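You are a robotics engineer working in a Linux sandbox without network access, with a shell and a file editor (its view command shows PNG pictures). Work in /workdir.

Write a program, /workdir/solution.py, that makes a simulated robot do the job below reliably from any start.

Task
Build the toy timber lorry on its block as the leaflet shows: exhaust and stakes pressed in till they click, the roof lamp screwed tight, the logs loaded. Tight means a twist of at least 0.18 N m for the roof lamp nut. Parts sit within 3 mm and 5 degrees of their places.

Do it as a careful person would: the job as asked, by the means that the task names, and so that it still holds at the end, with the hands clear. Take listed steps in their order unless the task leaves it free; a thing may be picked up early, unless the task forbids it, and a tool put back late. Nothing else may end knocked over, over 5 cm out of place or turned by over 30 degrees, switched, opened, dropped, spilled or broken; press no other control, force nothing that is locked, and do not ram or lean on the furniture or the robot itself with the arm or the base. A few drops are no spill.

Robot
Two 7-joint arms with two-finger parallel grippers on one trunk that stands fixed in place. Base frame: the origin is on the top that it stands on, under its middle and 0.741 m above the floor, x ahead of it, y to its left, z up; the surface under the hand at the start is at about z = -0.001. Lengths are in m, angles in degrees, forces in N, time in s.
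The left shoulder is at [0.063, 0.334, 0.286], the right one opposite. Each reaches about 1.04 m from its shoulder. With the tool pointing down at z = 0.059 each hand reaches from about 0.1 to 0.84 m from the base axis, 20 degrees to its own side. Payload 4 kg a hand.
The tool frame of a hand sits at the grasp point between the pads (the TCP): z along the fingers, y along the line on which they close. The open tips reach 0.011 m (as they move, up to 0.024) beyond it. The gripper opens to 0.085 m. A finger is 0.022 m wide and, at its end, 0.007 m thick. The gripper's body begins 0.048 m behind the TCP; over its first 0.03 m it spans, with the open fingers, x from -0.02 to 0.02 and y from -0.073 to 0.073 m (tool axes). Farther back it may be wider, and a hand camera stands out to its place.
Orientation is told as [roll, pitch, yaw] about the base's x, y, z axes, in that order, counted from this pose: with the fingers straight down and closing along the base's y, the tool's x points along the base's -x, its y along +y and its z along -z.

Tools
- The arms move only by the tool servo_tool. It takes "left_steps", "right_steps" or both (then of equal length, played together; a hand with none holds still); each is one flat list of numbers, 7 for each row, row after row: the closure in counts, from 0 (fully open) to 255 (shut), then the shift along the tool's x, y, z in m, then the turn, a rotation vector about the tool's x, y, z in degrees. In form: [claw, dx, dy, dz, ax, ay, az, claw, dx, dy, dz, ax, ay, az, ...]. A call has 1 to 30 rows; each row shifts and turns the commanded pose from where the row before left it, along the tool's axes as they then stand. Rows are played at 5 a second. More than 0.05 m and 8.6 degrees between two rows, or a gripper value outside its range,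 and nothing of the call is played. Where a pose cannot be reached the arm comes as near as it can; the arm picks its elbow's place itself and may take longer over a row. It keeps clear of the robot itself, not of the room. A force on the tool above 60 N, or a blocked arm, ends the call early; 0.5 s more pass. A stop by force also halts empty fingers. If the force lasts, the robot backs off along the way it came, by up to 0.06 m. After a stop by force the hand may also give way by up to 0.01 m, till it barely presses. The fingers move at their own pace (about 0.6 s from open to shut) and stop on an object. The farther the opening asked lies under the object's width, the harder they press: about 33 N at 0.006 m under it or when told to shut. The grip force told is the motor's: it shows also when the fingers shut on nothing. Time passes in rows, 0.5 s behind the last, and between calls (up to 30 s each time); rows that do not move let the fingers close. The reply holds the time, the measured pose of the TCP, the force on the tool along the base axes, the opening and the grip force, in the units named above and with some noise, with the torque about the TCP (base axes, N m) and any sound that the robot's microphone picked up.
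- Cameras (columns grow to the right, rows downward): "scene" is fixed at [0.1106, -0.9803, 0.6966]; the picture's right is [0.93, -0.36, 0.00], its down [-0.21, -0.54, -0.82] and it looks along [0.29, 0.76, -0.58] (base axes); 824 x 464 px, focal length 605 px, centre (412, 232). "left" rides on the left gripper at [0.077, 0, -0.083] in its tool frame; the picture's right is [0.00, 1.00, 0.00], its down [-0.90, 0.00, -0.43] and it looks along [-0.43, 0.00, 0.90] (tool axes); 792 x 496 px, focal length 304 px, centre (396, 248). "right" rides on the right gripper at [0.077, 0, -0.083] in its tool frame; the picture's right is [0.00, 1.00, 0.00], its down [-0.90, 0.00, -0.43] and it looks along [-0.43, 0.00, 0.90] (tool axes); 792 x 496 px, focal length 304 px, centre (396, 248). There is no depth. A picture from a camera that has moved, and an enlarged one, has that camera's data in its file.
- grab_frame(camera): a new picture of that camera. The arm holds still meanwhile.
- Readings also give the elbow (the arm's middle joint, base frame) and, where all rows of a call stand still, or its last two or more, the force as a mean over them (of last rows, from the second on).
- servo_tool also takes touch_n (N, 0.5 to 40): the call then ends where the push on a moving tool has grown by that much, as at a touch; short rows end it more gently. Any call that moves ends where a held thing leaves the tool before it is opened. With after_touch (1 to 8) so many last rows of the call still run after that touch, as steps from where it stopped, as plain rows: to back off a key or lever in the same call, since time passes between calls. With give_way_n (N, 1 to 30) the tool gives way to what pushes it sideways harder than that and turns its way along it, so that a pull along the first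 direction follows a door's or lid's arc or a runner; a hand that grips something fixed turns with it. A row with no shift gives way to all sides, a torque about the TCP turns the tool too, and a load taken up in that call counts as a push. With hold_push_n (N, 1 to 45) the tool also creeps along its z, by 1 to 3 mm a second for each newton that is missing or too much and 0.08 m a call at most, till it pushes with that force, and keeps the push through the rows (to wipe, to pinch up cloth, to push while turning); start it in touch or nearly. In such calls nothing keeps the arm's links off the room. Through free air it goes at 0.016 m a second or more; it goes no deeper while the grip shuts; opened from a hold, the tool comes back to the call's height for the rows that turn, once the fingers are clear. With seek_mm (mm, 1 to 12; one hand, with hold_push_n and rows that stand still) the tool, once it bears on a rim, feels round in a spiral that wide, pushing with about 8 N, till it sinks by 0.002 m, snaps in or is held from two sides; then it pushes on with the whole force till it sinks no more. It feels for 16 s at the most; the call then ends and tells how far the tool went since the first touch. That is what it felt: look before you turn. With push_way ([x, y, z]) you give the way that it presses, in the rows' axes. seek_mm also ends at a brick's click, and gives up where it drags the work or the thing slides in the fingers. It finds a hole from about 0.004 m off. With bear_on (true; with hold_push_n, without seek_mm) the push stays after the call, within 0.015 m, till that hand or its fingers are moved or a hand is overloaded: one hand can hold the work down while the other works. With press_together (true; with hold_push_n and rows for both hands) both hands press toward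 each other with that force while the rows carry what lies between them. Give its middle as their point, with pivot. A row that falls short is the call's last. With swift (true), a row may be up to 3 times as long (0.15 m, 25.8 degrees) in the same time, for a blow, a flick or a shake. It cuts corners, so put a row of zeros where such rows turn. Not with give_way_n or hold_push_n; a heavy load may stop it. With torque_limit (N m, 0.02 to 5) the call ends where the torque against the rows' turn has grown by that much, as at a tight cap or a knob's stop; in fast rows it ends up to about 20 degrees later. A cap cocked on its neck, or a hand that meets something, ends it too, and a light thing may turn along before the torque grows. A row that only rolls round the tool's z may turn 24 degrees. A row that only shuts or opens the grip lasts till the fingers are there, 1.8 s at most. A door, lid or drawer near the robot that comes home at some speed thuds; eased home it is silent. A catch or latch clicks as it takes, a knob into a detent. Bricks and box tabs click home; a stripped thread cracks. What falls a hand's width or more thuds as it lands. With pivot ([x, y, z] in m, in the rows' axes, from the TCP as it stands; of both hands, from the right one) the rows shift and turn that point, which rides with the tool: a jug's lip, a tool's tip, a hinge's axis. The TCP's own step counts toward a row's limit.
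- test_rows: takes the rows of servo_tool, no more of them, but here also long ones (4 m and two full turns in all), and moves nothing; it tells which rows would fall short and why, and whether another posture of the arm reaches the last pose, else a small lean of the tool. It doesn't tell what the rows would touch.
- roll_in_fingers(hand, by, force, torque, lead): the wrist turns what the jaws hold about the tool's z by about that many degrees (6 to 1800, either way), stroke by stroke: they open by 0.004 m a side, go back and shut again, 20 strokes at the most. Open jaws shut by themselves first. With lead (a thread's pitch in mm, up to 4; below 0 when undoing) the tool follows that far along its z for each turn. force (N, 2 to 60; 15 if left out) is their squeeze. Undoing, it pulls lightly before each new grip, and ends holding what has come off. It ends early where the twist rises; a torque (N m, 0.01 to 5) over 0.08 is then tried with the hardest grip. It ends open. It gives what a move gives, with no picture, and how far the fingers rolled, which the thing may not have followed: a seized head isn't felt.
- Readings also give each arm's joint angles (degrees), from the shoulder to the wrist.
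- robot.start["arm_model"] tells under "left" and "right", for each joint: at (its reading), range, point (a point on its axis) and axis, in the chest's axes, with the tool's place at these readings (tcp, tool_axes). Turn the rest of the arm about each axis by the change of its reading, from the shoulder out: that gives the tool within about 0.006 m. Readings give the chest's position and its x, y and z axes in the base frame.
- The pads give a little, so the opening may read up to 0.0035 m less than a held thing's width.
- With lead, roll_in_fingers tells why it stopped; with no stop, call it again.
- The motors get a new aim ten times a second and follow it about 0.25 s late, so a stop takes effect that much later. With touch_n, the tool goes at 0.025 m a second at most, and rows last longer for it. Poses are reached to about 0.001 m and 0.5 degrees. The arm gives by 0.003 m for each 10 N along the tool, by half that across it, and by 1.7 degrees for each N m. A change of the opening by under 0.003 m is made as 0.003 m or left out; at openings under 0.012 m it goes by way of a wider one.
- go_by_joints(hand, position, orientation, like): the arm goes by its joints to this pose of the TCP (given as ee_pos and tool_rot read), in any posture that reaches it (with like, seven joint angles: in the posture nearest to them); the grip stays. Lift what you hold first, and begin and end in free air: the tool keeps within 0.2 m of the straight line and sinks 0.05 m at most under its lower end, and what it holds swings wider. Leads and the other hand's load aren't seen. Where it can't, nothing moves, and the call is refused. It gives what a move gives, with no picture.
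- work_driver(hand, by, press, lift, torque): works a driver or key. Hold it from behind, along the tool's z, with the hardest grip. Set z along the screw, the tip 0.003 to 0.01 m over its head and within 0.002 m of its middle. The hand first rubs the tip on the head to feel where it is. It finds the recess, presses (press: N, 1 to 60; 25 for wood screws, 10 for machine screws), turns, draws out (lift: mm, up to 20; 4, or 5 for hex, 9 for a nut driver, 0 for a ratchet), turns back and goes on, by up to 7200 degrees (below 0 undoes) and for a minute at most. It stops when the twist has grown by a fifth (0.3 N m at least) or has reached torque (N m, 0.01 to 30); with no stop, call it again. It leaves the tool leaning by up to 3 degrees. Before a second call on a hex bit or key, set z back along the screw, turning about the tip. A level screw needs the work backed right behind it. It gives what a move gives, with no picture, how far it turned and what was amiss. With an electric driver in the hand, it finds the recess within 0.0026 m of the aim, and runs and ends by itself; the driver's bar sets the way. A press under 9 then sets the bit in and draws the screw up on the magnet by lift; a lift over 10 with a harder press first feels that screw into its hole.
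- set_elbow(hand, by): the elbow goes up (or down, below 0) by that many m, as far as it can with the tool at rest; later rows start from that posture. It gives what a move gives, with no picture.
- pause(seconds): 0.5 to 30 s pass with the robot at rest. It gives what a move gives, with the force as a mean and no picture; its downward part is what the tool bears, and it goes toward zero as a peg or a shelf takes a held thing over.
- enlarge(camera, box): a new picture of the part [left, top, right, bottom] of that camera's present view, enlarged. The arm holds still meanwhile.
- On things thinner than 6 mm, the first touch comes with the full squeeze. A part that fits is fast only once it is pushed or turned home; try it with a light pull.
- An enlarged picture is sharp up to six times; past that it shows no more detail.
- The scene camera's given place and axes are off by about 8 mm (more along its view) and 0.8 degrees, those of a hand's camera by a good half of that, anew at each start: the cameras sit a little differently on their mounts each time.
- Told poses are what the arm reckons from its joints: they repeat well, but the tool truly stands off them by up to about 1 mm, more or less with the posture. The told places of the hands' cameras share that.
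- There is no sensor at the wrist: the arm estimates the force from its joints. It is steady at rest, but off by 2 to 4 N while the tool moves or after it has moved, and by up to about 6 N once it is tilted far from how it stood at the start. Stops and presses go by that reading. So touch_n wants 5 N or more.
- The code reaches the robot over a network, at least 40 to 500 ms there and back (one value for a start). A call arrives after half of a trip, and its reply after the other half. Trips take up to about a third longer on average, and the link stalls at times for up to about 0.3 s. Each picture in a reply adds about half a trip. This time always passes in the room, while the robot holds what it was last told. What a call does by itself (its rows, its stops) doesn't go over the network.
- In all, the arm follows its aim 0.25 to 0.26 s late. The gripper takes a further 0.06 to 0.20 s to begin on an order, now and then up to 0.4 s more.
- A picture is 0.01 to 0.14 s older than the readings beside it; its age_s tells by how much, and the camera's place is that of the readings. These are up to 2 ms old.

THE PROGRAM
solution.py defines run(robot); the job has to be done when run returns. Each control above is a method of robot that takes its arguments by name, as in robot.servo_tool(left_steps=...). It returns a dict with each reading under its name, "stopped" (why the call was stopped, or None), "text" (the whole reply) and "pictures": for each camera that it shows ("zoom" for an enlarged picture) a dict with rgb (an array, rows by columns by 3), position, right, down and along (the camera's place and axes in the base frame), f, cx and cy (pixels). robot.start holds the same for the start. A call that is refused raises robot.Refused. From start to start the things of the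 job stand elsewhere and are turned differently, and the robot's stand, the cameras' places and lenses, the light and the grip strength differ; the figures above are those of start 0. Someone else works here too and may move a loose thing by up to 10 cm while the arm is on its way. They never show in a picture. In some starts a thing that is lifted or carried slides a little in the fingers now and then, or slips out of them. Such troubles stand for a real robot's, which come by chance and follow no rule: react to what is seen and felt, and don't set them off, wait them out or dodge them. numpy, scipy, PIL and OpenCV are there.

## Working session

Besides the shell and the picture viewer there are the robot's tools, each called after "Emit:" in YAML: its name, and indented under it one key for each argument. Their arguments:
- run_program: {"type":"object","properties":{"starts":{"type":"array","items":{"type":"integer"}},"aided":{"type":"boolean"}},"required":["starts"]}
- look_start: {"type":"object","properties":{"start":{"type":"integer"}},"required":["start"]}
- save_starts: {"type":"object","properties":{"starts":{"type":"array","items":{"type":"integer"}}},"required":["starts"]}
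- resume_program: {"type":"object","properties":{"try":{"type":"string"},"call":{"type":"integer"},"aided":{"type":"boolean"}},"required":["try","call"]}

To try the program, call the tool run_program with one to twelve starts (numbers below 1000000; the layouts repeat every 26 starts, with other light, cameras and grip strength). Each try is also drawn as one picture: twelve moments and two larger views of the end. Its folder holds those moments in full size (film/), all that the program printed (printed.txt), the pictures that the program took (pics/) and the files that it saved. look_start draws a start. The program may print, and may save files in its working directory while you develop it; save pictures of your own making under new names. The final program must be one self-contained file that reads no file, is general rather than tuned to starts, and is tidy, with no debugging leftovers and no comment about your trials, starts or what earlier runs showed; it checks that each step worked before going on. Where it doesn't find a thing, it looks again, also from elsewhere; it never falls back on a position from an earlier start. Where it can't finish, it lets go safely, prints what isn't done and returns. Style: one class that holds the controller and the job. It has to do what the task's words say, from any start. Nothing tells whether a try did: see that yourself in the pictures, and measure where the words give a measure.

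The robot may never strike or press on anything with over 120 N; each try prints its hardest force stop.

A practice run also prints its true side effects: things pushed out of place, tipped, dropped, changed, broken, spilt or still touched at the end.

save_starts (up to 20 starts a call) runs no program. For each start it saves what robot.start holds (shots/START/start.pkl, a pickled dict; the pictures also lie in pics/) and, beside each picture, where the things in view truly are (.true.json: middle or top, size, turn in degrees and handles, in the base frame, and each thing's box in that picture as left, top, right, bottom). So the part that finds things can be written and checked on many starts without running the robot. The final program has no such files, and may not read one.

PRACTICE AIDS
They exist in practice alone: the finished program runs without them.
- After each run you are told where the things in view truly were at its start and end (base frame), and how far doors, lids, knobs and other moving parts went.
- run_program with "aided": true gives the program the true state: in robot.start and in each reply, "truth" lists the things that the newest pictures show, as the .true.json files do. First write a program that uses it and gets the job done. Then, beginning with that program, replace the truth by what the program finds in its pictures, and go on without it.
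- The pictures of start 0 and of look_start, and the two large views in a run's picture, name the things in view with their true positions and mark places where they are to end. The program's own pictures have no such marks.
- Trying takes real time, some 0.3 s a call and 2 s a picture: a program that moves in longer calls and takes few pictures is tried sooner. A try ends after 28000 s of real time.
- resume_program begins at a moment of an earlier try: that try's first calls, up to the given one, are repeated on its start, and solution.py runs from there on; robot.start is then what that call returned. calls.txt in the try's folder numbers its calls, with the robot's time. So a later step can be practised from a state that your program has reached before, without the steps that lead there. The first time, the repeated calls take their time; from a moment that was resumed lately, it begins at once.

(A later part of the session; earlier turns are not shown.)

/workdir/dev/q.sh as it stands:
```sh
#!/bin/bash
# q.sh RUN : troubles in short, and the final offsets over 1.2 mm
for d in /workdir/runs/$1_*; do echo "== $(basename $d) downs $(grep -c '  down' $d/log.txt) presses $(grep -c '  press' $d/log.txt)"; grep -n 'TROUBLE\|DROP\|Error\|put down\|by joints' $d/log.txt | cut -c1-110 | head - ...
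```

Emit:
run_program:
  starts: [112,113,114,115,116,117,118,119,120,121,122,123]

```text
start 112: the program ran to its end; ended at 1359 s after 649 calls; force stops 0; side effects: none; picture: runs/043_start112/film.png
truly, at the start (base frame, m): building block middle [0.358, 0.108, 0.026], turned -100.0 degrees; lorry underframe middle [0.477, 0.12, 0.056], turned -98.0 degrees; lorry wheel set middle [0.298, 0.586, 0.024], turned 14.0 degrees; lorry wheel set middle [0.313, 0.374, 0.029], turned -23.0 degrees; lorry wheel set middle [0.442, 0.345, 0.029], turned 175.0 degrees; lorry deck middle [0.199, 0.124, 0.016], turned -67.0 degrees; lorry bonnet middle [0.613, 0.462, 0.015], turned 25.0 degrees; lorry cab middle [0.505, 0.488, 0.033], turned 126.0 degrees; toy log middle [0.258, -0.226, 0.014], turned -8.0 degrees; toy log middle [0.372, -0.117, 0.014], turned -98.0 degrees; toy log middle [0.47, -0.204, 0.014], turned 56.0 degrees; roof lamp nut middle [0.389, 0.397, 0.018], turned 106.0 degrees; yellow log stake middle [0.253, -0.035, 0.033], turned -98.0 degrees; yellow log stake middle [0.247, -0.078, 0.033], turned -98.0 degrees; yellow log stake middle [0.241, -0.122, 0.033], turned -98.0 degrees; yellow log stake middle [0.235, -0.166, 0.033], turned -98.0 degrees
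truly, at the end (base frame, m): building block middle [0.359, 0.108, 0.026], turned -100.0 degrees; lorry underframe middle [0.359, 0.107, 0.086], turned -100.0 degrees; lorry wheel set middle [0.346, 0.026, 0.051], turned -100.0 degrees; lorry wheel set middle [0.354, 0.078, 0.051], turned -100.0 degrees; lorry wheel set middle [0.372, 0.178, 0.051], turned 80.0 degrees; lorry deck middle [0.359, 0.107, 0.068], turned -100.0 degrees; lorry bonnet middle [0.375, 0.202, 0.084], turned -100.0 degrees; lorry cab middle [0.367, 0.152, 0.097], turned -99.0 degrees; toy log middle [0.35, 0.05, 0.092], turned -99.0 degrees; toy log middle [0.358, 0.049, 0.078], turned -100.0 degrees; toy log middle [0.342, 0.053, 0.078], turned 81.0 degrees; roof lamp nut middle [0.367, 0.157, 0.136], turned 67.0 degrees; yellow log stake middle [0.379, 0.083, 0.085], turned 67.0 degrees; yellow log stake middle [0.333, 0.091, 0.085], turned 30.0 degrees; yellow log stake middle [0.366, 0.01, 0.085], turned 62.0 degrees; yellow log stake middle [0.321, 0.018, 0.085], turned -43.0 degrees
The lorry is built and loaded.

start 113: the program ran to its end; ended at 1383 s after 671 calls; force stops 0; side effects: none; picture: runs/043_start113/film.png
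truly, at the start (base frame, m): building block middle [0.349, 0.085, 0.022], turned -100.0 degrees; lorry underframe middle [0.444, 0.001, 0.052], turned -104.0 degrees; lorry wheel set middle [0.485, 0.152, 0.026], turned 84.0 degrees; lorry wheel set middle [0.662, 0.384, 0.016], turned -132.0 degrees; lorry wheel set middle [0.236, 0.451, 0.021], turned 82.0 degrees; lorry deck middle [0.171, 0.063, 0.009], turned -101.0 degrees; lorry bonnet middle [0.461, 0.444, 0.017], turned -68.0 degrees; lorry cab middle [0.44, 0.328, 0.03], turned -39.0 degrees; toy log middle [0.252, -0.305, 0.011], turned 57.0 degrees; toy log middle [0.372, -0.208, 0.011], turned -106.0 degrees; roof lamp nut middle [0.482, 0.241, 0.015], turned -7.0 degrees; yellow log stake middle [0.237, -0.082, 0.03], turned -100.0 degrees; yellow log stake middle [0.229, -0.125, 0.03], turned -100.0 degrees; yellow log stake middle [0.221, -0.169, 0.03], turned -100.0 degrees; yellow log stake middle [0.213, -0.212, 0.03], turned -100.0 degrees; exhaust stack middle [0.538, 0.356, 0.043], turned -100.0 degrees
truly, at the end (base frame, m): building block middle [0.349, 0.085, 0.022], turned -100.0 degrees; lorry underframe middle [0.349, 0.086, 0.082], turned -100.0 degrees; lorry wheel set middle [0.362, 0.157, 0.048], turned 80.0 degrees; lorry wheel set middle [0.334, 0.005, 0.048], turned 79.0 degrees; lorry wheel set middle [0.343, 0.056, 0.048], turned 80.0 degrees; lorry deck middle [0.348, 0.086, 0.065], turned -101.0 degrees; lorry bonnet middle [0.366, 0.181, 0.081], turned -101.0 degrees; lorry cab middle [0.357, 0.131, 0.094], turned -101.0 degrees; toy log middle [0.329, 0.032, 0.075], turned 79.0 degrees; toy log middle [0.338, 0.03, 0.089], turned -100.0 degrees; toy log middle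 [0.346, 0.028, 0.075], turned -100.0 degrees; roof lamp nut middle [0.358, 0.135, 0.133], turned -57.0 degrees; yellow log stake middle [0.367, 0.062, 0.082], turned 70.0 degrees; yellow log stake middle [0.322, 0.071, 0.082], turned -151.0 degrees; yellow log stake middle [0.354, -0.011, 0.082], turned 59.0 degrees; yellow log stake middle [0.309, -0.002, 0.082], turned -158.0 degrees
The lorry is built and loaded.

start 114: the program ran to its end; ended at 1923 s after 801 calls; force stops 0; side effects: none; picture: runs/043_start114/film.png
truly, at the start (base frame, m): building block middle [0.325, -0.176, 0.029], turned -83.0 degrees; lorry underframe middle [0.474, -0.103, 0.059], turned 98.0 degrees; lorry wheel set middle [0.247, 0.031, 0.033], turned -111.0 degrees; lorry wheel set middle [0.032, 0.07, 0.023], turned -132.0 degrees; lorry wheel set middle [0.293, 0.246, 0.027], turned -32.0 degrees; lorry deck middle [0.218, -0.189, 0.02], turned -83.0 degrees; lorry bonnet middle [0.135, -0.109, 0.019], turned 51.0 degrees; lorry cab middle [0.561, 0.145, 0.027], turned -3.0 degrees; toy log middle [0.484, -0.496, 0.018], turned -13.0 degrees; toy log middle [0.37, -0.552, 0.018], turned 160.0 degrees; roof lamp nut middle [0.501, 0.235, 0.012], turned 0.0 degrees; yellow log stake middle [0.268, -0.369, 0.037], turned -83.0 degrees; yellow log stake middle [0.273, -0.413, 0.037], turned -83.0 degrees; yellow log stake middle [0.279, -0.456, 0.037], turned -83.0 degrees; yellow log stake middle [0.284, -0.5, 0.037], turned -83.0 degrees; exhaust stack middle [0.423, 0.139, 0.05], turned -83.0 degrees
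truly, at the end (base frame, m): building block middle [0.325, -0.176, 0.029], turned -83.0 degrees; lorry underframe middle [0.325, -0.176, 0.089], turned -83.0 degrees; lorry wheel set middle [0.316, -0.105, 0.054], turned 98.0 degrees; lorry wheel set middle [0.33, -0.206, 0.054], turned 98.0 degrees; lorry wheel set middle [0.337, -0.257, 0.054], turned 98.0 degrees; lorry deck middle [0.325, -0.176, 0.072], turned -82.0 degrees; lorry bonnet middle [0.312, -0.08, 0.088], turned -82.0 degrees; lorry cab middle [0.319, -0.13, 0.101], turned -83.0 degrees; toy log middle [0.342, -0.231, 0.082], turned -82.0 degrees; toy log middle [0.325, -0.233, 0.082], turned 97.0 degrees; toy log middle [0.333, -0.231, 0.095], turned 97.0 degrees; roof lamp nut middle [0.319, -0.126, 0.14], turned -39.0 degrees; yellow log stake middle [0.351, -0.192, 0.089], turned 118.0 degrees; yellow log stake middle [0.305, -0.198, 0.089], turned -102.0 degrees; yellow log stake middle [0.361, -0.266, 0.089], turned -22.0 degrees; yellow log stake middle [0.315, -0.272, 0.089], turned -72.0 degrees
The lorry is built and loaded.

start 115: the program ran to its end; ended at 1709 s after 768 calls; force stops 0; side effects: none; picture: runs/043_start115/film.png
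truly, at the start (base frame, m): building block middle [0.344, -0.025, 0.028], turned -83.0 degrees; lorry underframe middle [0.454, -0.103, 0.058], turned 96.0 degrees; lorry wheel set middle [0.226, 0.143, 0.031], turned -82.0 degrees; lorry wheel set middle [0.228, 0.394, 0.027], turned 128.0 degrees; lorry deck middle [0.209, -0.08, 0.019], turned 99.0 degrees; lorry bonnet middle [0.433, 0.143, 0.023], turned 36.0 degrees; lorry cab middle [0.323, 0.189, 0.036], turned -40.0 degrees; toy log middle [0.31, -0.416, 0.017], turned -21.0 degrees; toy log middle [0.172, -0.35, 0.007], turned 95.0 degrees; toy log middle [0.48, -0.316, 0.018], turned 118.0 degrees; roof lamp nut middle [0.354, 0.342, 0.021], turned -59.0 degrees; yellow log stake middle [0.277, -0.227, 0.036], turned -82.0 degrees; yellow log stake middle [0.283, -0.27, 0.036], turned -82.0 degrees; yellow log stake middle [0.289, -0.314, 0.036], turned -82.0 degrees; yellow log stake middle [0.295, -0.357, 0.036], turned -82.0 degrees; exhaust stack middle [0.426, 0.283, 0.049], turned -82.0 degrees
truly, at the end (base frame, m): building block middle [0.344, -0.025, 0.028], turned -83.0 degrees; lorry underframe middle [0.344, -0.026, 0.088], turned -83.0 degrees; lorry wheel set middle [0.336, 0.046, 0.053], turned 97.0 degrees; lorry wheel set middle [0.353, -0.107, 0.053], turned -83.0 degrees; lorry wheel set middle [0.347, -0.055, 0.053], turned 97.0 degrees; lorry deck middle [0.344, -0.025, 0.071], turned -84.0 degrees; lorry bonnet middle [0.333, 0.07, 0.086], turned -83.0 degrees; lorry cab middle [0.339, 0.02, 0.099], turned -83.0 degrees; toy log middle [0.351, -0.082, 0.094], turned 96.0 degrees; toy log middle [0.342, -0.083, 0.081], turned 97.0 degrees; toy log middle [0.359, -0.082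, 0.081], turned 96.0 degrees; roof lamp nut middle [0.338, 0.024, 0.138], turned 170.0 degrees; yellow log stake middle [0.369, -0.043, 0.087], turned 157.0 degrees; yellow log stake middle [0.323, -0.048, 0.087], turned -72.0 degrees; yellow log stake middle [0.377, -0.116, 0.088], turned 72.0 degrees; yellow log stake middle [0.332, -0.121, 0.088], turned -84.0 degrees
The lorry is built and loaded.

start 116: the program ran to its end; ended at 1441 s after 717 calls; force stops 0; side effects: none; picture: runs/043_start116/film.png
truly, at the start (base frame, m): building block middle [0.344, -0.009, 0.028], turned 83.0 degrees; lorry underframe middle [0.483, 0.088, 0.058], turned -104.0 degrees; lorry wheel set middle [0.295, 0.205, 0.032], turned -179.0 degrees; lorry wheel set middle [0.144, 0.253, 0.022], turned -140.0 degrees; lorry wheel set middle [0.421, 0.305, 0.032], turned 33.0 degrees; lorry deck middle [0.167, -0.048, 0.015], turned -106.0 degrees; lorry bonnet middle [0.168, 0.115, 0.013], turned -90.0 degrees; lorry cab middle [0.257, 0.482, 0.026], turned 110.0 degrees; toy log middle [0.392, -0.227, 0.018], turned 70.0 degrees; toy log middle [0.512, -0.213, 0.017], turned -84.0 degrees; toy log middle [0.21, -0.341, 0.017], turned -118.0 degrees; roof lamp nut middle [0.584, 0.314, 0.011], turned -173.0 degrees; yellow log stake middle [0.275, -0.167, 0.036], turned -90.0 degrees; yellow log stake middle [0.275, -0.211, 0.036], turned -90.0 degrees; yellow log stake middle [0.275, -0.255, 0.036], turned -90.0 degrees; yellow log stake middle [0.276, -0.299, 0.036], turned -90.0 degrees
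truly, at the end (base frame, m): building block middle [0.344, -0.009, 0.028], turned 83.0 degrees; lorry underframe middle [0.344, -0.008, 0.088], turned 83.0 degrees; lorry wheel set middle [0.335, -0.08, 0.053], turned -97.0 degrees; lorry wheel set middle [0.354, 0.073, 0.053], turned -97.0 degrees; lorry wheel set middle [0.347, 0.022, 0.053], turned 83.0 degrees; lorry deck middle [0.344, -0.008, 0.071], turned 83.0 degrees; lorry bonnet middle [0.332, -0.104, 0.086], turned 83.0 degrees; lorry cab middle [0.338, -0.053, 0.099], turned 82.0 degrees; toy log middle [0.343, 0.05, 0.081], turned -97.0 degrees; toy log middle [0.36, 0.047, 0.081], turned 82.0 degrees; toy log middle [0.352, 0.049, 0.094], turned 82.0 degrees; roof lamp nut middle [0.338, -0.058, 0.138], turned -119.0 degrees; yellow log stake middle [0.324, 0.015, 0.087], turned -127.0 degrees; yellow log stake middle [0.37, 0.009, 0.087], turned 21.0 degrees; yellow log stake middle [0.334, 0.088, 0.087], turned -14.0 degrees; yellow log stake middle [0.379, 0.082, 0.087], turned 51.0 degrees
The lorry is built and loaded.

start 117: the program ran to its end; ended at 1320 s after 659 calls; force stops 0; side effects: none; picture: runs/043_start117/film.png
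truly, at the start (base frame, m): building block middle [0.33, -0.088, 0.025], turned -82.0 degrees; lorry underframe middle [0.449, -0.072, 0.055], turned -82.0 degrees; lorry wheel set middle [0.13, -0.075, 0.018], turned -80.0 degrees; lorry wheel set middle [0.314, 0.323, 0.024], turned -178.0 degrees; lorry wheel set middle [0.096, 0.219, 0.017], turned -7.0 degrees; lorry deck middle [0.224, -0.103, 0.016], turned -82.0 degrees; lorry bonnet middle [0.474, 0.31, 0.016], turned 59.0 degrees; lorry cab middle [0.359, 0.172, 0.032], turned 180.0 degrees; toy log middle [0.235, -0.43, 0.013], turned -62.0 degrees; toy log middle [0.187, -0.269, 0.011], turned -169.0 degrees; toy log middle [0.393, -0.428, 0.013], turned 53.0 degrees; roof lamp nut middle [0.311, 0.094, 0.017], turned -21.0 degrees; yellow log stake middle [0.276, -0.282, 0.032], turned -82.0 degrees; yellow log stake middle [0.282, -0.326, 0.032], turned -82.0 degrees; yellow log stake middle [0.288, -0.37, 0.032], turned -82.0 degrees; yellow log stake middle [0.294, -0.413, 0.032], turned -82.0 degrees
truly, at the end (base frame, m): building block middle [0.33, -0.089, 0.025], turned -82.0 degrees; lorry underframe middle [0.33, -0.089, 0.085], turned -83.0 degrees; lorry wheel set middle [0.32, -0.018, 0.05], turned -83.0 degrees; lorry wheel set middle [0.34, -0.171, 0.05], turned 97.0 degrees; lorry wheel set middle [0.334, -0.119, 0.05], turned 97.0 degrees; lorry deck middle [0.33, -0.089, 0.068], turned -83.0 degrees; lorry bonnet middle [0.317, 0.006, 0.083], turned -83.0 degrees; lorry cab middle [0.324, -0.044, 0.096], turned -82.0 degrees; toy log middle [0.337, -0.145, 0.091], turned 97.0 degrees; toy log middle [0.346, -0.145, 0.077], turned 98.0 degrees; toy log middle [0.329, -0.147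, 0.077], turned -83.0 degrees; roof lamp nut middle [0.324, -0.04, 0.135], turned -96.0 degrees; yellow log stake middle [0.355, -0.106, 0.084], turned 147.0 degrees; yellow log stake middle [0.31, -0.112, 0.084], turned 68.0 degrees; yellow log stake middle [0.365, -0.179, 0.084], turned 16.0 degrees; yellow log stake middle [0.319, -0.185, 0.084], turned 157.0 degrees
The lorry is built and loaded.

start 118: the program ran to its end; ended at 1402 s after 675 calls; force stops 0; side effects: none; picture: runs/043_start118/film.png
truly, at the start (base frame, m): building block middle [0.353, -0.103, 0.023], turned -82.0 degrees; lorry underframe middle [0.458, -0.069, 0.053], turned 97.0 degrees; lorry wheel set middle [0.201, 0.298, 0.021], turned -14.0 degrees; lorry wheel set middle [0.135, 0.185, 0.021], turned -107.0 degrees; lorry wheel set middle [0.301, 0.3, 0.021], turned 39.0 degrees; lorry deck middle [0.247, -0.118, 0.014], turned -82.0 degrees; lorry bonnet middle [0.384, 0.215, 0.017], turned 32.0 degrees; lorry cab middle [0.452, 0.263, 0.03], turned -84.0 degrees; toy log middle [0.205, -0.41, 0.002], turned -73.0 degrees; toy log middle [0.389, -0.452, 0.011], turned 85.0 degrees; toy log middle [0.27, -0.437, 0.011], turned -62.0 degrees; roof lamp nut middle [0.305, 0.168, 0.015], turned 0.0 degrees; yellow log stake middle [0.299, -0.297, 0.03], turned -82.0 degrees; yellow log stake middle [0.305, -0.341, 0.03], turned -82.0 degrees; yellow log stake middle [0.311, -0.384, 0.03], turned -82.0 degrees; yellow log stake middle [0.317, -0.428, 0.03], turned -82.0 degrees
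truly, at the end (base frame, m): building block middle [0.353, -0.103, 0.023], turned -82.0 degrees; lorry underframe middle [0.354, -0.104, 0.083], turned -82.0 degrees; lorry wheel set middle [0.366, -0.185, 0.048], turned 98.0 degrees; lorry wheel set middle [0.344, -0.032, 0.048], turned 99.0 degrees; lorry wheel set middle [0.358, -0.133, 0.048], turned 99.0 degrees; lorry deck middle [0.354, -0.104, 0.066], turned -82.0 degrees; lorry bonnet middle [0.341, -0.009, 0.081], turned -82.0 degrees; lorry cab middle [0.348, -0.059, 0.094], turned -82.0 degrees; toy log middle [0.362, -0.16, 0.089], turned -82.0 degrees; toy log middle [0.37, -0.161, 0.075], turned 98.0 degrees; toy log middle [0.353, -0.163, 0.075], turned 98.0 degrees; roof lamp nut middle [0.347, -0.054, 0.133], turned 119.0 degrees; yellow log stake middle [0.379, -0.121, 0.082], turned -103.0 degrees; yellow log stake middle [0.334, -0.127, 0.082], turned 138.0 degrees; yellow log stake middle [0.389, -0.194, 0.082], turned -162.0 degrees; yellow log stake middle [0.344, -0.2, 0.082], turned -2.0 degrees
The lorry is built and loaded.

start 119: the program ran to its end; ended at 1240 s after 645 calls; force stops 0; side effects: none; picture: runs/043_start119/film.png
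truly, at the start (base frame, m): building block middle [0.323, 0.039, 0.023], turned -84.0 degrees; lorry underframe middle [0.442, 0.052, 0.053], turned -84.0 degrees; lorry wheel set middle [0.223, 0.218, 0.026], turned -84.0 degrees; lorry wheel set middle [0.192, 0.46, 0.022], turned 120.0 degrees; lorry deck middle [0.149, 0.014, 0.012], turned -118.0 degrees; lorry bonnet middle [0.341, 0.276, 0.018], turned 105.0 degrees; lorry cab middle [0.386, 0.431, 0.031], turned -7.0 degrees; toy log middle [0.475, -0.132, 0.012], turned 137.0 degrees; toy log middle [0.204, -0.178, 0.012], turned 94.0 degrees; toy log middle [0.53, -0.241, 0.012], turned -41.0 degrees; roof lamp nut middle [0.455, 0.253, 0.016], turned 6.0 degrees; yellow log stake middle [0.263, -0.154, 0.031], turned -84.0 degrees; yellow log stake middle [0.268, -0.197, 0.031], turned -84.0 degrees; yellow log stake middle [0.272, -0.241, 0.031], turned -84.0 degrees; yellow log stake middle [0.277, -0.285, 0.031], turned -84.0 degrees; exhaust stack middle [0.427, 0.352, 0.044], turned -84.0 degrees
truly, at the end (base frame, m): building block middle [0.323, 0.039, 0.023], turned -84.0 degrees; lorry underframe middle [0.323, 0.039, 0.083], turned -84.0 degrees; lorry wheel set middle [0.314, 0.11, 0.048], turned -84.0 degrees; lorry wheel set middle [0.325, 0.009, 0.048], turned 97.0 degrees; lorry wheel set middle [0.332, -0.042, 0.048], turned -84.0 degrees; lorry deck middle [0.323, 0.039, 0.066], turned -84.0 degrees; lorry bonnet middle [0.313, 0.135, 0.081], turned -84.0 degrees; lorry cab middle [0.318, 0.084, 0.094], turned -84.0 degrees; toy log middle [0.336, -0.017, 0.076], turned 95.0 degrees; toy log middle [0.32, -0.018, 0.076], turned 95.0 degrees; toy log middle [0.328, -0.018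, 0.09], turned -85.0 degrees; roof lamp nut middle [0.317, 0.089, 0.133], turned 142.0 degrees; yellow log stake middle [0.347, 0.021, 0.082], turned -65.0 degrees; yellow log stake middle [0.302, 0.017, 0.082], turned 45.0 degrees; yellow log stake middle [0.355, -0.052, 0.083], turned 16.0 degrees; yellow log stake middle [0.309, -0.057, 0.083], turned -95.0 degrees
The lorry is built and loaded.

start 120: the program ran to its end; ended at 1664 s after 695 calls; force stops 0; side effects: none; picture: runs/043_start120/film.png
truly, at the start (base frame, m): building block middle [0.34, -0.074, 0.026], turned -90.0 degrees; lorry underframe middle [0.482, -0.07, 0.056], turned 96.0 degrees; lorry wheel set middle [0.126, 0.202, 0.019], turned 137.0 degrees; lorry wheel set middle [0.354, 0.119, 0.029], turned 117.0 degrees; lorry wheel set middle [0.388, 0.333, 0.024], turned 180.0 degrees; lorry deck middle [0.161, -0.048, 0.013], turned -80.0 degrees; lorry bonnet middle [0.257, 0.37, 0.016], turned -167.0 degrees; lorry cab middle [0.348, 0.216, 0.033], turned -41.0 degrees; toy log middle [0.173, -0.302, 0.004], turned 88.0 degrees; toy log middle [0.252, -0.465, 0.014], turned -138.0 degrees; toy log middle [0.465, -0.415, 0.014], turned 152.0 degrees; roof lamp nut middle [0.671, 0.143, 0.008], turned -164.0 degrees; yellow log stake middle [0.259, -0.259, 0.033], turned -90.0 degrees; yellow log stake middle [0.258, -0.303, 0.033], turned -90.0 degrees; yellow log stake middle [0.258, -0.347, 0.033], turned -90.0 degrees; yellow log stake middle [0.258, -0.391, 0.033], turned -90.0 degrees
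truly, at the end (base frame, m): building block middle [0.34, -0.075, 0.026], turned -90.0 degrees; lorry underframe middle [0.341, -0.075, 0.086], turned -90.0 degrees; lorry wheel set middle [0.341, -0.105, 0.051], turned 91.0 degrees; lorry wheel set middle [0.341, -0.003, 0.051], turned 90.0 degrees; lorry wheel set middle [0.34, -0.157, 0.051], turned 91.0 degrees; lorry deck middle [0.34, -0.075, 0.069], turned -90.0 degrees; lorry bonnet middle [0.34, 0.022, 0.084], turned -90.0 degrees; lorry cab middle [0.34, -0.029, 0.097], turned -90.0 degrees; toy log middle [0.341, -0.131, 0.092], turned 90.0 degrees; toy log middle [0.332, -0.132, 0.078], turned -90.0 degrees; toy log middle [0.349, -0.132, 0.078], turned -90.0 degrees; roof lamp nut middle [0.341, -0.025, 0.136], turned -143.0 degrees; yellow log stake middle [0.363, -0.095, 0.085], turned -23.0 degrees; yellow log stake middle [0.317, -0.095, 0.085], turned -53.0 degrees; yellow log stake middle [0.364, -0.169, 0.085], turned 165.0 degrees; yellow log stake middle [0.318, -0.169, 0.085], turned -111.0 degrees
The lorry is built and loaded.

start 121: the program ran to its end; ended at 1805 s after 853 calls; force stops 0; side effects: none; picture: runs/043_start121/film.png
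truly, at the start (base frame, m): building block middle [0.342, -0.035, 0.023], turned -95.0 degrees; lorry underframe middle [0.469, -0.023, 0.053], turned -97.0 degrees; lorry wheel set middle [0.316, 0.411, 0.022], turned -32.0 degrees; lorry wheel set middle [0.19, 0.289, 0.016], turned 3.0 degrees; lorry wheel set middle [0.292, 0.315, 0.026], turned -95.0 degrees; lorry deck middle [0.235, -0.025, 0.014], turned -95.0 degrees; lorry bonnet middle [0.44, 0.16, 0.017], turned 159.0 degrees; lorry cab middle [0.391, 0.318, 0.03], turned -100.0 degrees; toy log middle [0.135, -0.134, 0.001], turned -110.0 degrees; toy log middle [0.145, -0.267, 0.001], turned 88.0 degrees; toy log middle [0.379, -0.293, 0.011], turned -173.0 degrees; roof lamp nut middle [0.519, 0.166, 0.015], turned -26.0 degrees; yellow log stake middle [0.246, -0.212, 0.03], turned -95.0 degrees; yellow log stake middle [0.242, -0.256, 0.03], turned -95.0 degrees; yellow log stake middle [0.238, -0.3, 0.03], turned -95.0 degrees; yellow log stake middle [0.234, -0.343, 0.03], turned -95.0 degrees
truly, at the end (base frame, m): building block middle [0.342, -0.035, 0.023], turned -95.0 degrees; lorry underframe middle [0.342, -0.035, 0.083], turned -95.0 degrees; lorry wheel set middle [0.337, -0.117, 0.048], turned -94.0 degrees; lorry wheel set middle [0.34, -0.065, 0.048], turned 86.0 degrees; lorry wheel set middle [0.349, 0.037, 0.048], turned -94.0 degrees; lorry deck middle [0.343, -0.035, 0.066], turned -95.0 degrees; lorry bonnet middle [0.35, 0.061, 0.081], turned -95.0 degrees; lorry cab middle [0.346, 0.01, 0.094], turned -95.0 degrees; toy log middle [0.329, -0.091, 0.075], turned 86.0 degrees; toy log middle [0.338, -0.092, 0.089], turned -94.0 degrees; toy log middle [0.347, -0.092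, 0.075], turned -95.0 degrees; roof lamp nut middle [0.347, 0.015, 0.133], turned -20.0 degrees; yellow log stake middle [0.364, -0.057, 0.082], turned -18.0 degrees; yellow log stake middle [0.318, -0.053, 0.082], turned -25.0 degrees; yellow log stake middle [0.358, -0.131, 0.082], turned -24.0 degrees; yellow log stake middle [0.312, -0.127, 0.082], turned 62.0 degrees
The lorry is built and loaded.

start 122: the program ran to its end; ended at 1387 s after 657 calls; force stops 0; side effects: none; picture: runs/043_start122/film.png
truly, at the start (base frame, m): building block middle [0.331, 0.023, 0.025], turned -89.0 degrees; lorry underframe middle [0.475, 0.037, 0.055], turned 104.0 degrees; lorry wheel set middle [0.14, 0.191, 0.019], turned -172.0 degrees; lorry wheel set middle [0.276, 0.424, 0.029], turned 78.0 degrees; lorry wheel set middle [0.243, 0.365, 0.029], turned -89.0 degrees; lorry deck middle [0.224, 0.02, 0.016], turned -89.0 degrees; lorry bonnet middle [0.308, 0.253, 0.02], turned -48.0 degrees; lorry cab middle [0.614, 0.363, 0.023], turned -14.0 degrees; toy log middle [0.095, -0.141, 0.004], turned 58.0 degrees; toy log middle [0.296, -0.364, 0.014], turned 49.0 degrees; toy log middle [0.214, -0.373, 0.014], turned 110.0 degrees; roof lamp nut middle [0.444, 0.186, 0.018], turned -140.0 degrees; yellow log stake middle [0.255, -0.164, 0.033], turned -89.0 degrees; yellow log stake middle [0.256, -0.208, 0.033], turned -89.0 degrees; yellow log stake middle [0.256, -0.252, 0.033], turned -89.0 degrees; yellow log stake middle [0.257, -0.296, 0.033], turned -89.0 degrees
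truly, at the end (base frame, m): building block middle [0.331, 0.022, 0.025], turned -89.0 degrees; lorry underframe middle [0.331, 0.023, 0.085], turned -89.0 degrees; lorry wheel set middle [0.329, 0.094, 0.051], turned -89.0 degrees; lorry wheel set middle [0.333, -0.06, 0.051], turned 91.0 degrees; lorry wheel set middle [0.331, -0.008, 0.051], turned -89.0 degrees; lorry deck middle [0.331, 0.022, 0.068], turned -89.0 degrees; lorry bonnet middle [0.329, 0.118, 0.084], turned -89.0 degrees; lorry cab middle [0.33, 0.068, 0.097], turned -89.0 degrees; toy log middle [0.341, -0.033, 0.078], turned 91.0 degrees; toy log middle [0.323, -0.033, 0.078], turned -89.0 degrees; toy log middle [0.332, -0.033, 0.092], turned 91.0 degrees; roof lamp nut middle [0.33, 0.073, 0.136], turned -66.0 degrees; yellow log stake middle [0.354, 0.003, 0.085], turned -110.0 degrees; yellow log stake middle [0.308, 0.002, 0.085], turned 94.0 degrees; yellow log stake middle [0.356, -0.071, 0.085], turned 1.0 degrees; yellow log stake middle [0.31, -0.072, 0.085], turned -78.0 degrees
The lorry is built and loaded.

start 123: the program ran to its end; ended at 1448 s after 646 calls; force stops 0; side effects: none; picture: runs/043_start123/film.png
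truly, at the start (base frame, m): building block middle [0.363, 0.13, 0.027], turned -104.0 degrees; lorry underframe middle [0.459, 0.102, 0.057], turned -105.0 degrees; lorry wheel set middle [0.158, 0.142, 0.02], turned -74.0 degrees; lorry wheel set middle [0.211, 0.359, 0.02], turned -9.0 degrees; lorry wheel set middle [0.461, 0.624, 0.02], turned -135.0 degrees; lorry deck middle [0.259, 0.155, 0.018], turned -104.0 degrees; lorry bonnet middle [0.624, 0.329, 0.016], turned -172.0 degrees; lorry cab middle [0.483, 0.469, 0.034], turned -108.0 degrees; toy log middle [0.437, -0.183, 0.015], turned -107.0 degrees; toy log middle [0.197, -0.235, 0.015], turned 133.0 degrees; toy log middle [0.366, -0.032, 0.015], turned -11.0 degrees; roof lamp nut middle [0.579, 0.45, 0.019], turned 164.0 degrees; yellow log stake middle [0.241, -0.031, 0.034], turned -104.0 degrees; yellow log stake middle [0.231, -0.074, 0.034], turned -104.0 degrees; yellow log stake middle [0.22, -0.117, 0.034], turned -104.0 degrees; yellow log stake middle [0.21, -0.159, 0.034], turned -104.0 degrees
truly, at the end (base frame, m): building block middle [0.363, 0.13, 0.027], turned -104.0 degrees; lorry underframe middle [0.363, 0.129, 0.087], turned -103.0 degrees; lorry wheel set middle [0.379, 0.2, 0.052], turned 77.0 degrees; lorry wheel set middle [0.356, 0.1, 0.052], turned -103.0 degrees; lorry wheel set middle [0.344, 0.05, 0.052], turned -103.0 degrees; lorry deck middle [0.363, 0.129, 0.07], turned -103.0 degrees; lorry bonnet middle [0.385, 0.223, 0.085], turned -104.0 degrees; lorry cab middle [0.373, 0.174, 0.098], turned -103.0 degrees; toy log middle [0.342, 0.075, 0.079], turned 78.0 degrees; toy log middle [0.35, 0.074, 0.093], turned 77.0 degrees; toy log middle [0.359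, 0.072, 0.079], turned -103.0 degrees; roof lamp nut middle [0.375, 0.178, 0.137], turned 56.0 degrees; yellow log stake middle [0.381, 0.105, 0.086], turned 78.0 degrees; yellow log stake middle [0.336, 0.115, 0.086], turned -93.0 degrees; yellow log stake middle [0.364, 0.033, 0.086], turned 118.0 degrees; yellow log stake middle [0.319, 0.043, 0.086], turned -14.0 degrees
The lorry is built and loaded.
```

```bash
cd /workdir; dev/q.sh 043 | grep -v SITS | cut -c1-150 | head -90
```

```text
== 043_start112 downs 26 presses 1
== 043_start113 downs 24 presses 0
105:[204 417s c45] put down at (455.2 14.1 2.3 | -0.0 -0.0 -100.5) tool (450.3 -12.5 26.8 | 180.0 -0.0 -100.5)
299:[567 1188s c70] TROUBLE the log is not where it was 
== 043_start114 downs 28 presses 0
205:[448 1065s c146] put down at (411.1 2.4 22.9 | 132.7 -90.0 -5.6) tool (409.5 4.4 39.4 | -180.0 30.0 127.1)
220:[488 1172s c160] put down at (417.2 -5.7 7.9 | 0.0 -0.0 147.1) tool (408.6 -0.1 36.3 | -180.0 30.0 147.1)
== 043_start115 downs 26 presses 2
89:[205 496s c104] TROUBLE the fingers have not got the wheel set 
95:[224 546s c106] TROUBLE the wheel set is not where it was 
203:[436 932s c127] put down at (418.1 158.6 7.6 | -0.0 0.0 -32.2) tool (413.7 161.4 39.2 | -180.0 15.0 147.8)
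== 043_start116 downs 37 presses 0
105:[195 370s c38] TROUBLE the fingers have not got the deck 
111:[210 389s c40] TROUBLE the deck is not where it was 
== 043_start117 downs 25 presses 1
== 043_start118 downs 32 presses 0
== 043_start119 downs 32 presses 0
== 043_start120 downs 26 presses 1
== 043_start121 downs 53 presses 0
346:[618 1295s c81] put down at (455.6 -30.4 8.0 | -50.2 -90.0 -44.9) tool (457.5 -8.3 29.8 | -180.0 -45.0 85.
348:[621 1303s c81] put down at (456.2 90.0 8.0 | -50.2 -90.0 -44.9) tool (458.1 112.2 29.8 | -180.0 -45.0 85.
350:[625 1310s c81] put down at (460.5 25.4 8.0 | 129.8 -90.0 -44.9) tool (458.6 2.3 43.8 | 180.0 -41.0 -95.2)
352:[629 1323s c82] put down at (450.0 -94.1 8.0 | 129.8 -90.0 -44.9) tool (448.0 -117.1 44.1 | 180.0 -41.0 -9
354:[633 1330s c82] put down at (446.8 143.3 8.0 | 159.8 -90.0 -44.9) tool (456.6 122.5 44.5 | 180.0 -41.0 -65
356:[636 1334s c82] put down at (445.0 -149.9 8.0 | -50.2 -90.0 -44.9) tool (446.9 -127.1 44.7 | 180.0 -41.0 8
358:[640 1347s c83] put down at (373.4 224.8 8.0 | -170.2 -90.0 -44.9) tool (392.3 211.8 45.1 | 180.0 -41.0 -3
360:[645 1363s c83] put down at (420.2 202.6 8.0 | 9.8 -90.0 -44.9) tool (401.4 215.6 45.3 | 180.0 -41.1 145.0
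372:[686 1457s c86] TROUBLE the stake is not where it was 
== 043_start122 downs 23 presses 1
289:[538 1163s c63] TROUBLE the log is not where it was 
== 043_start123 downs 27 presses 0
```

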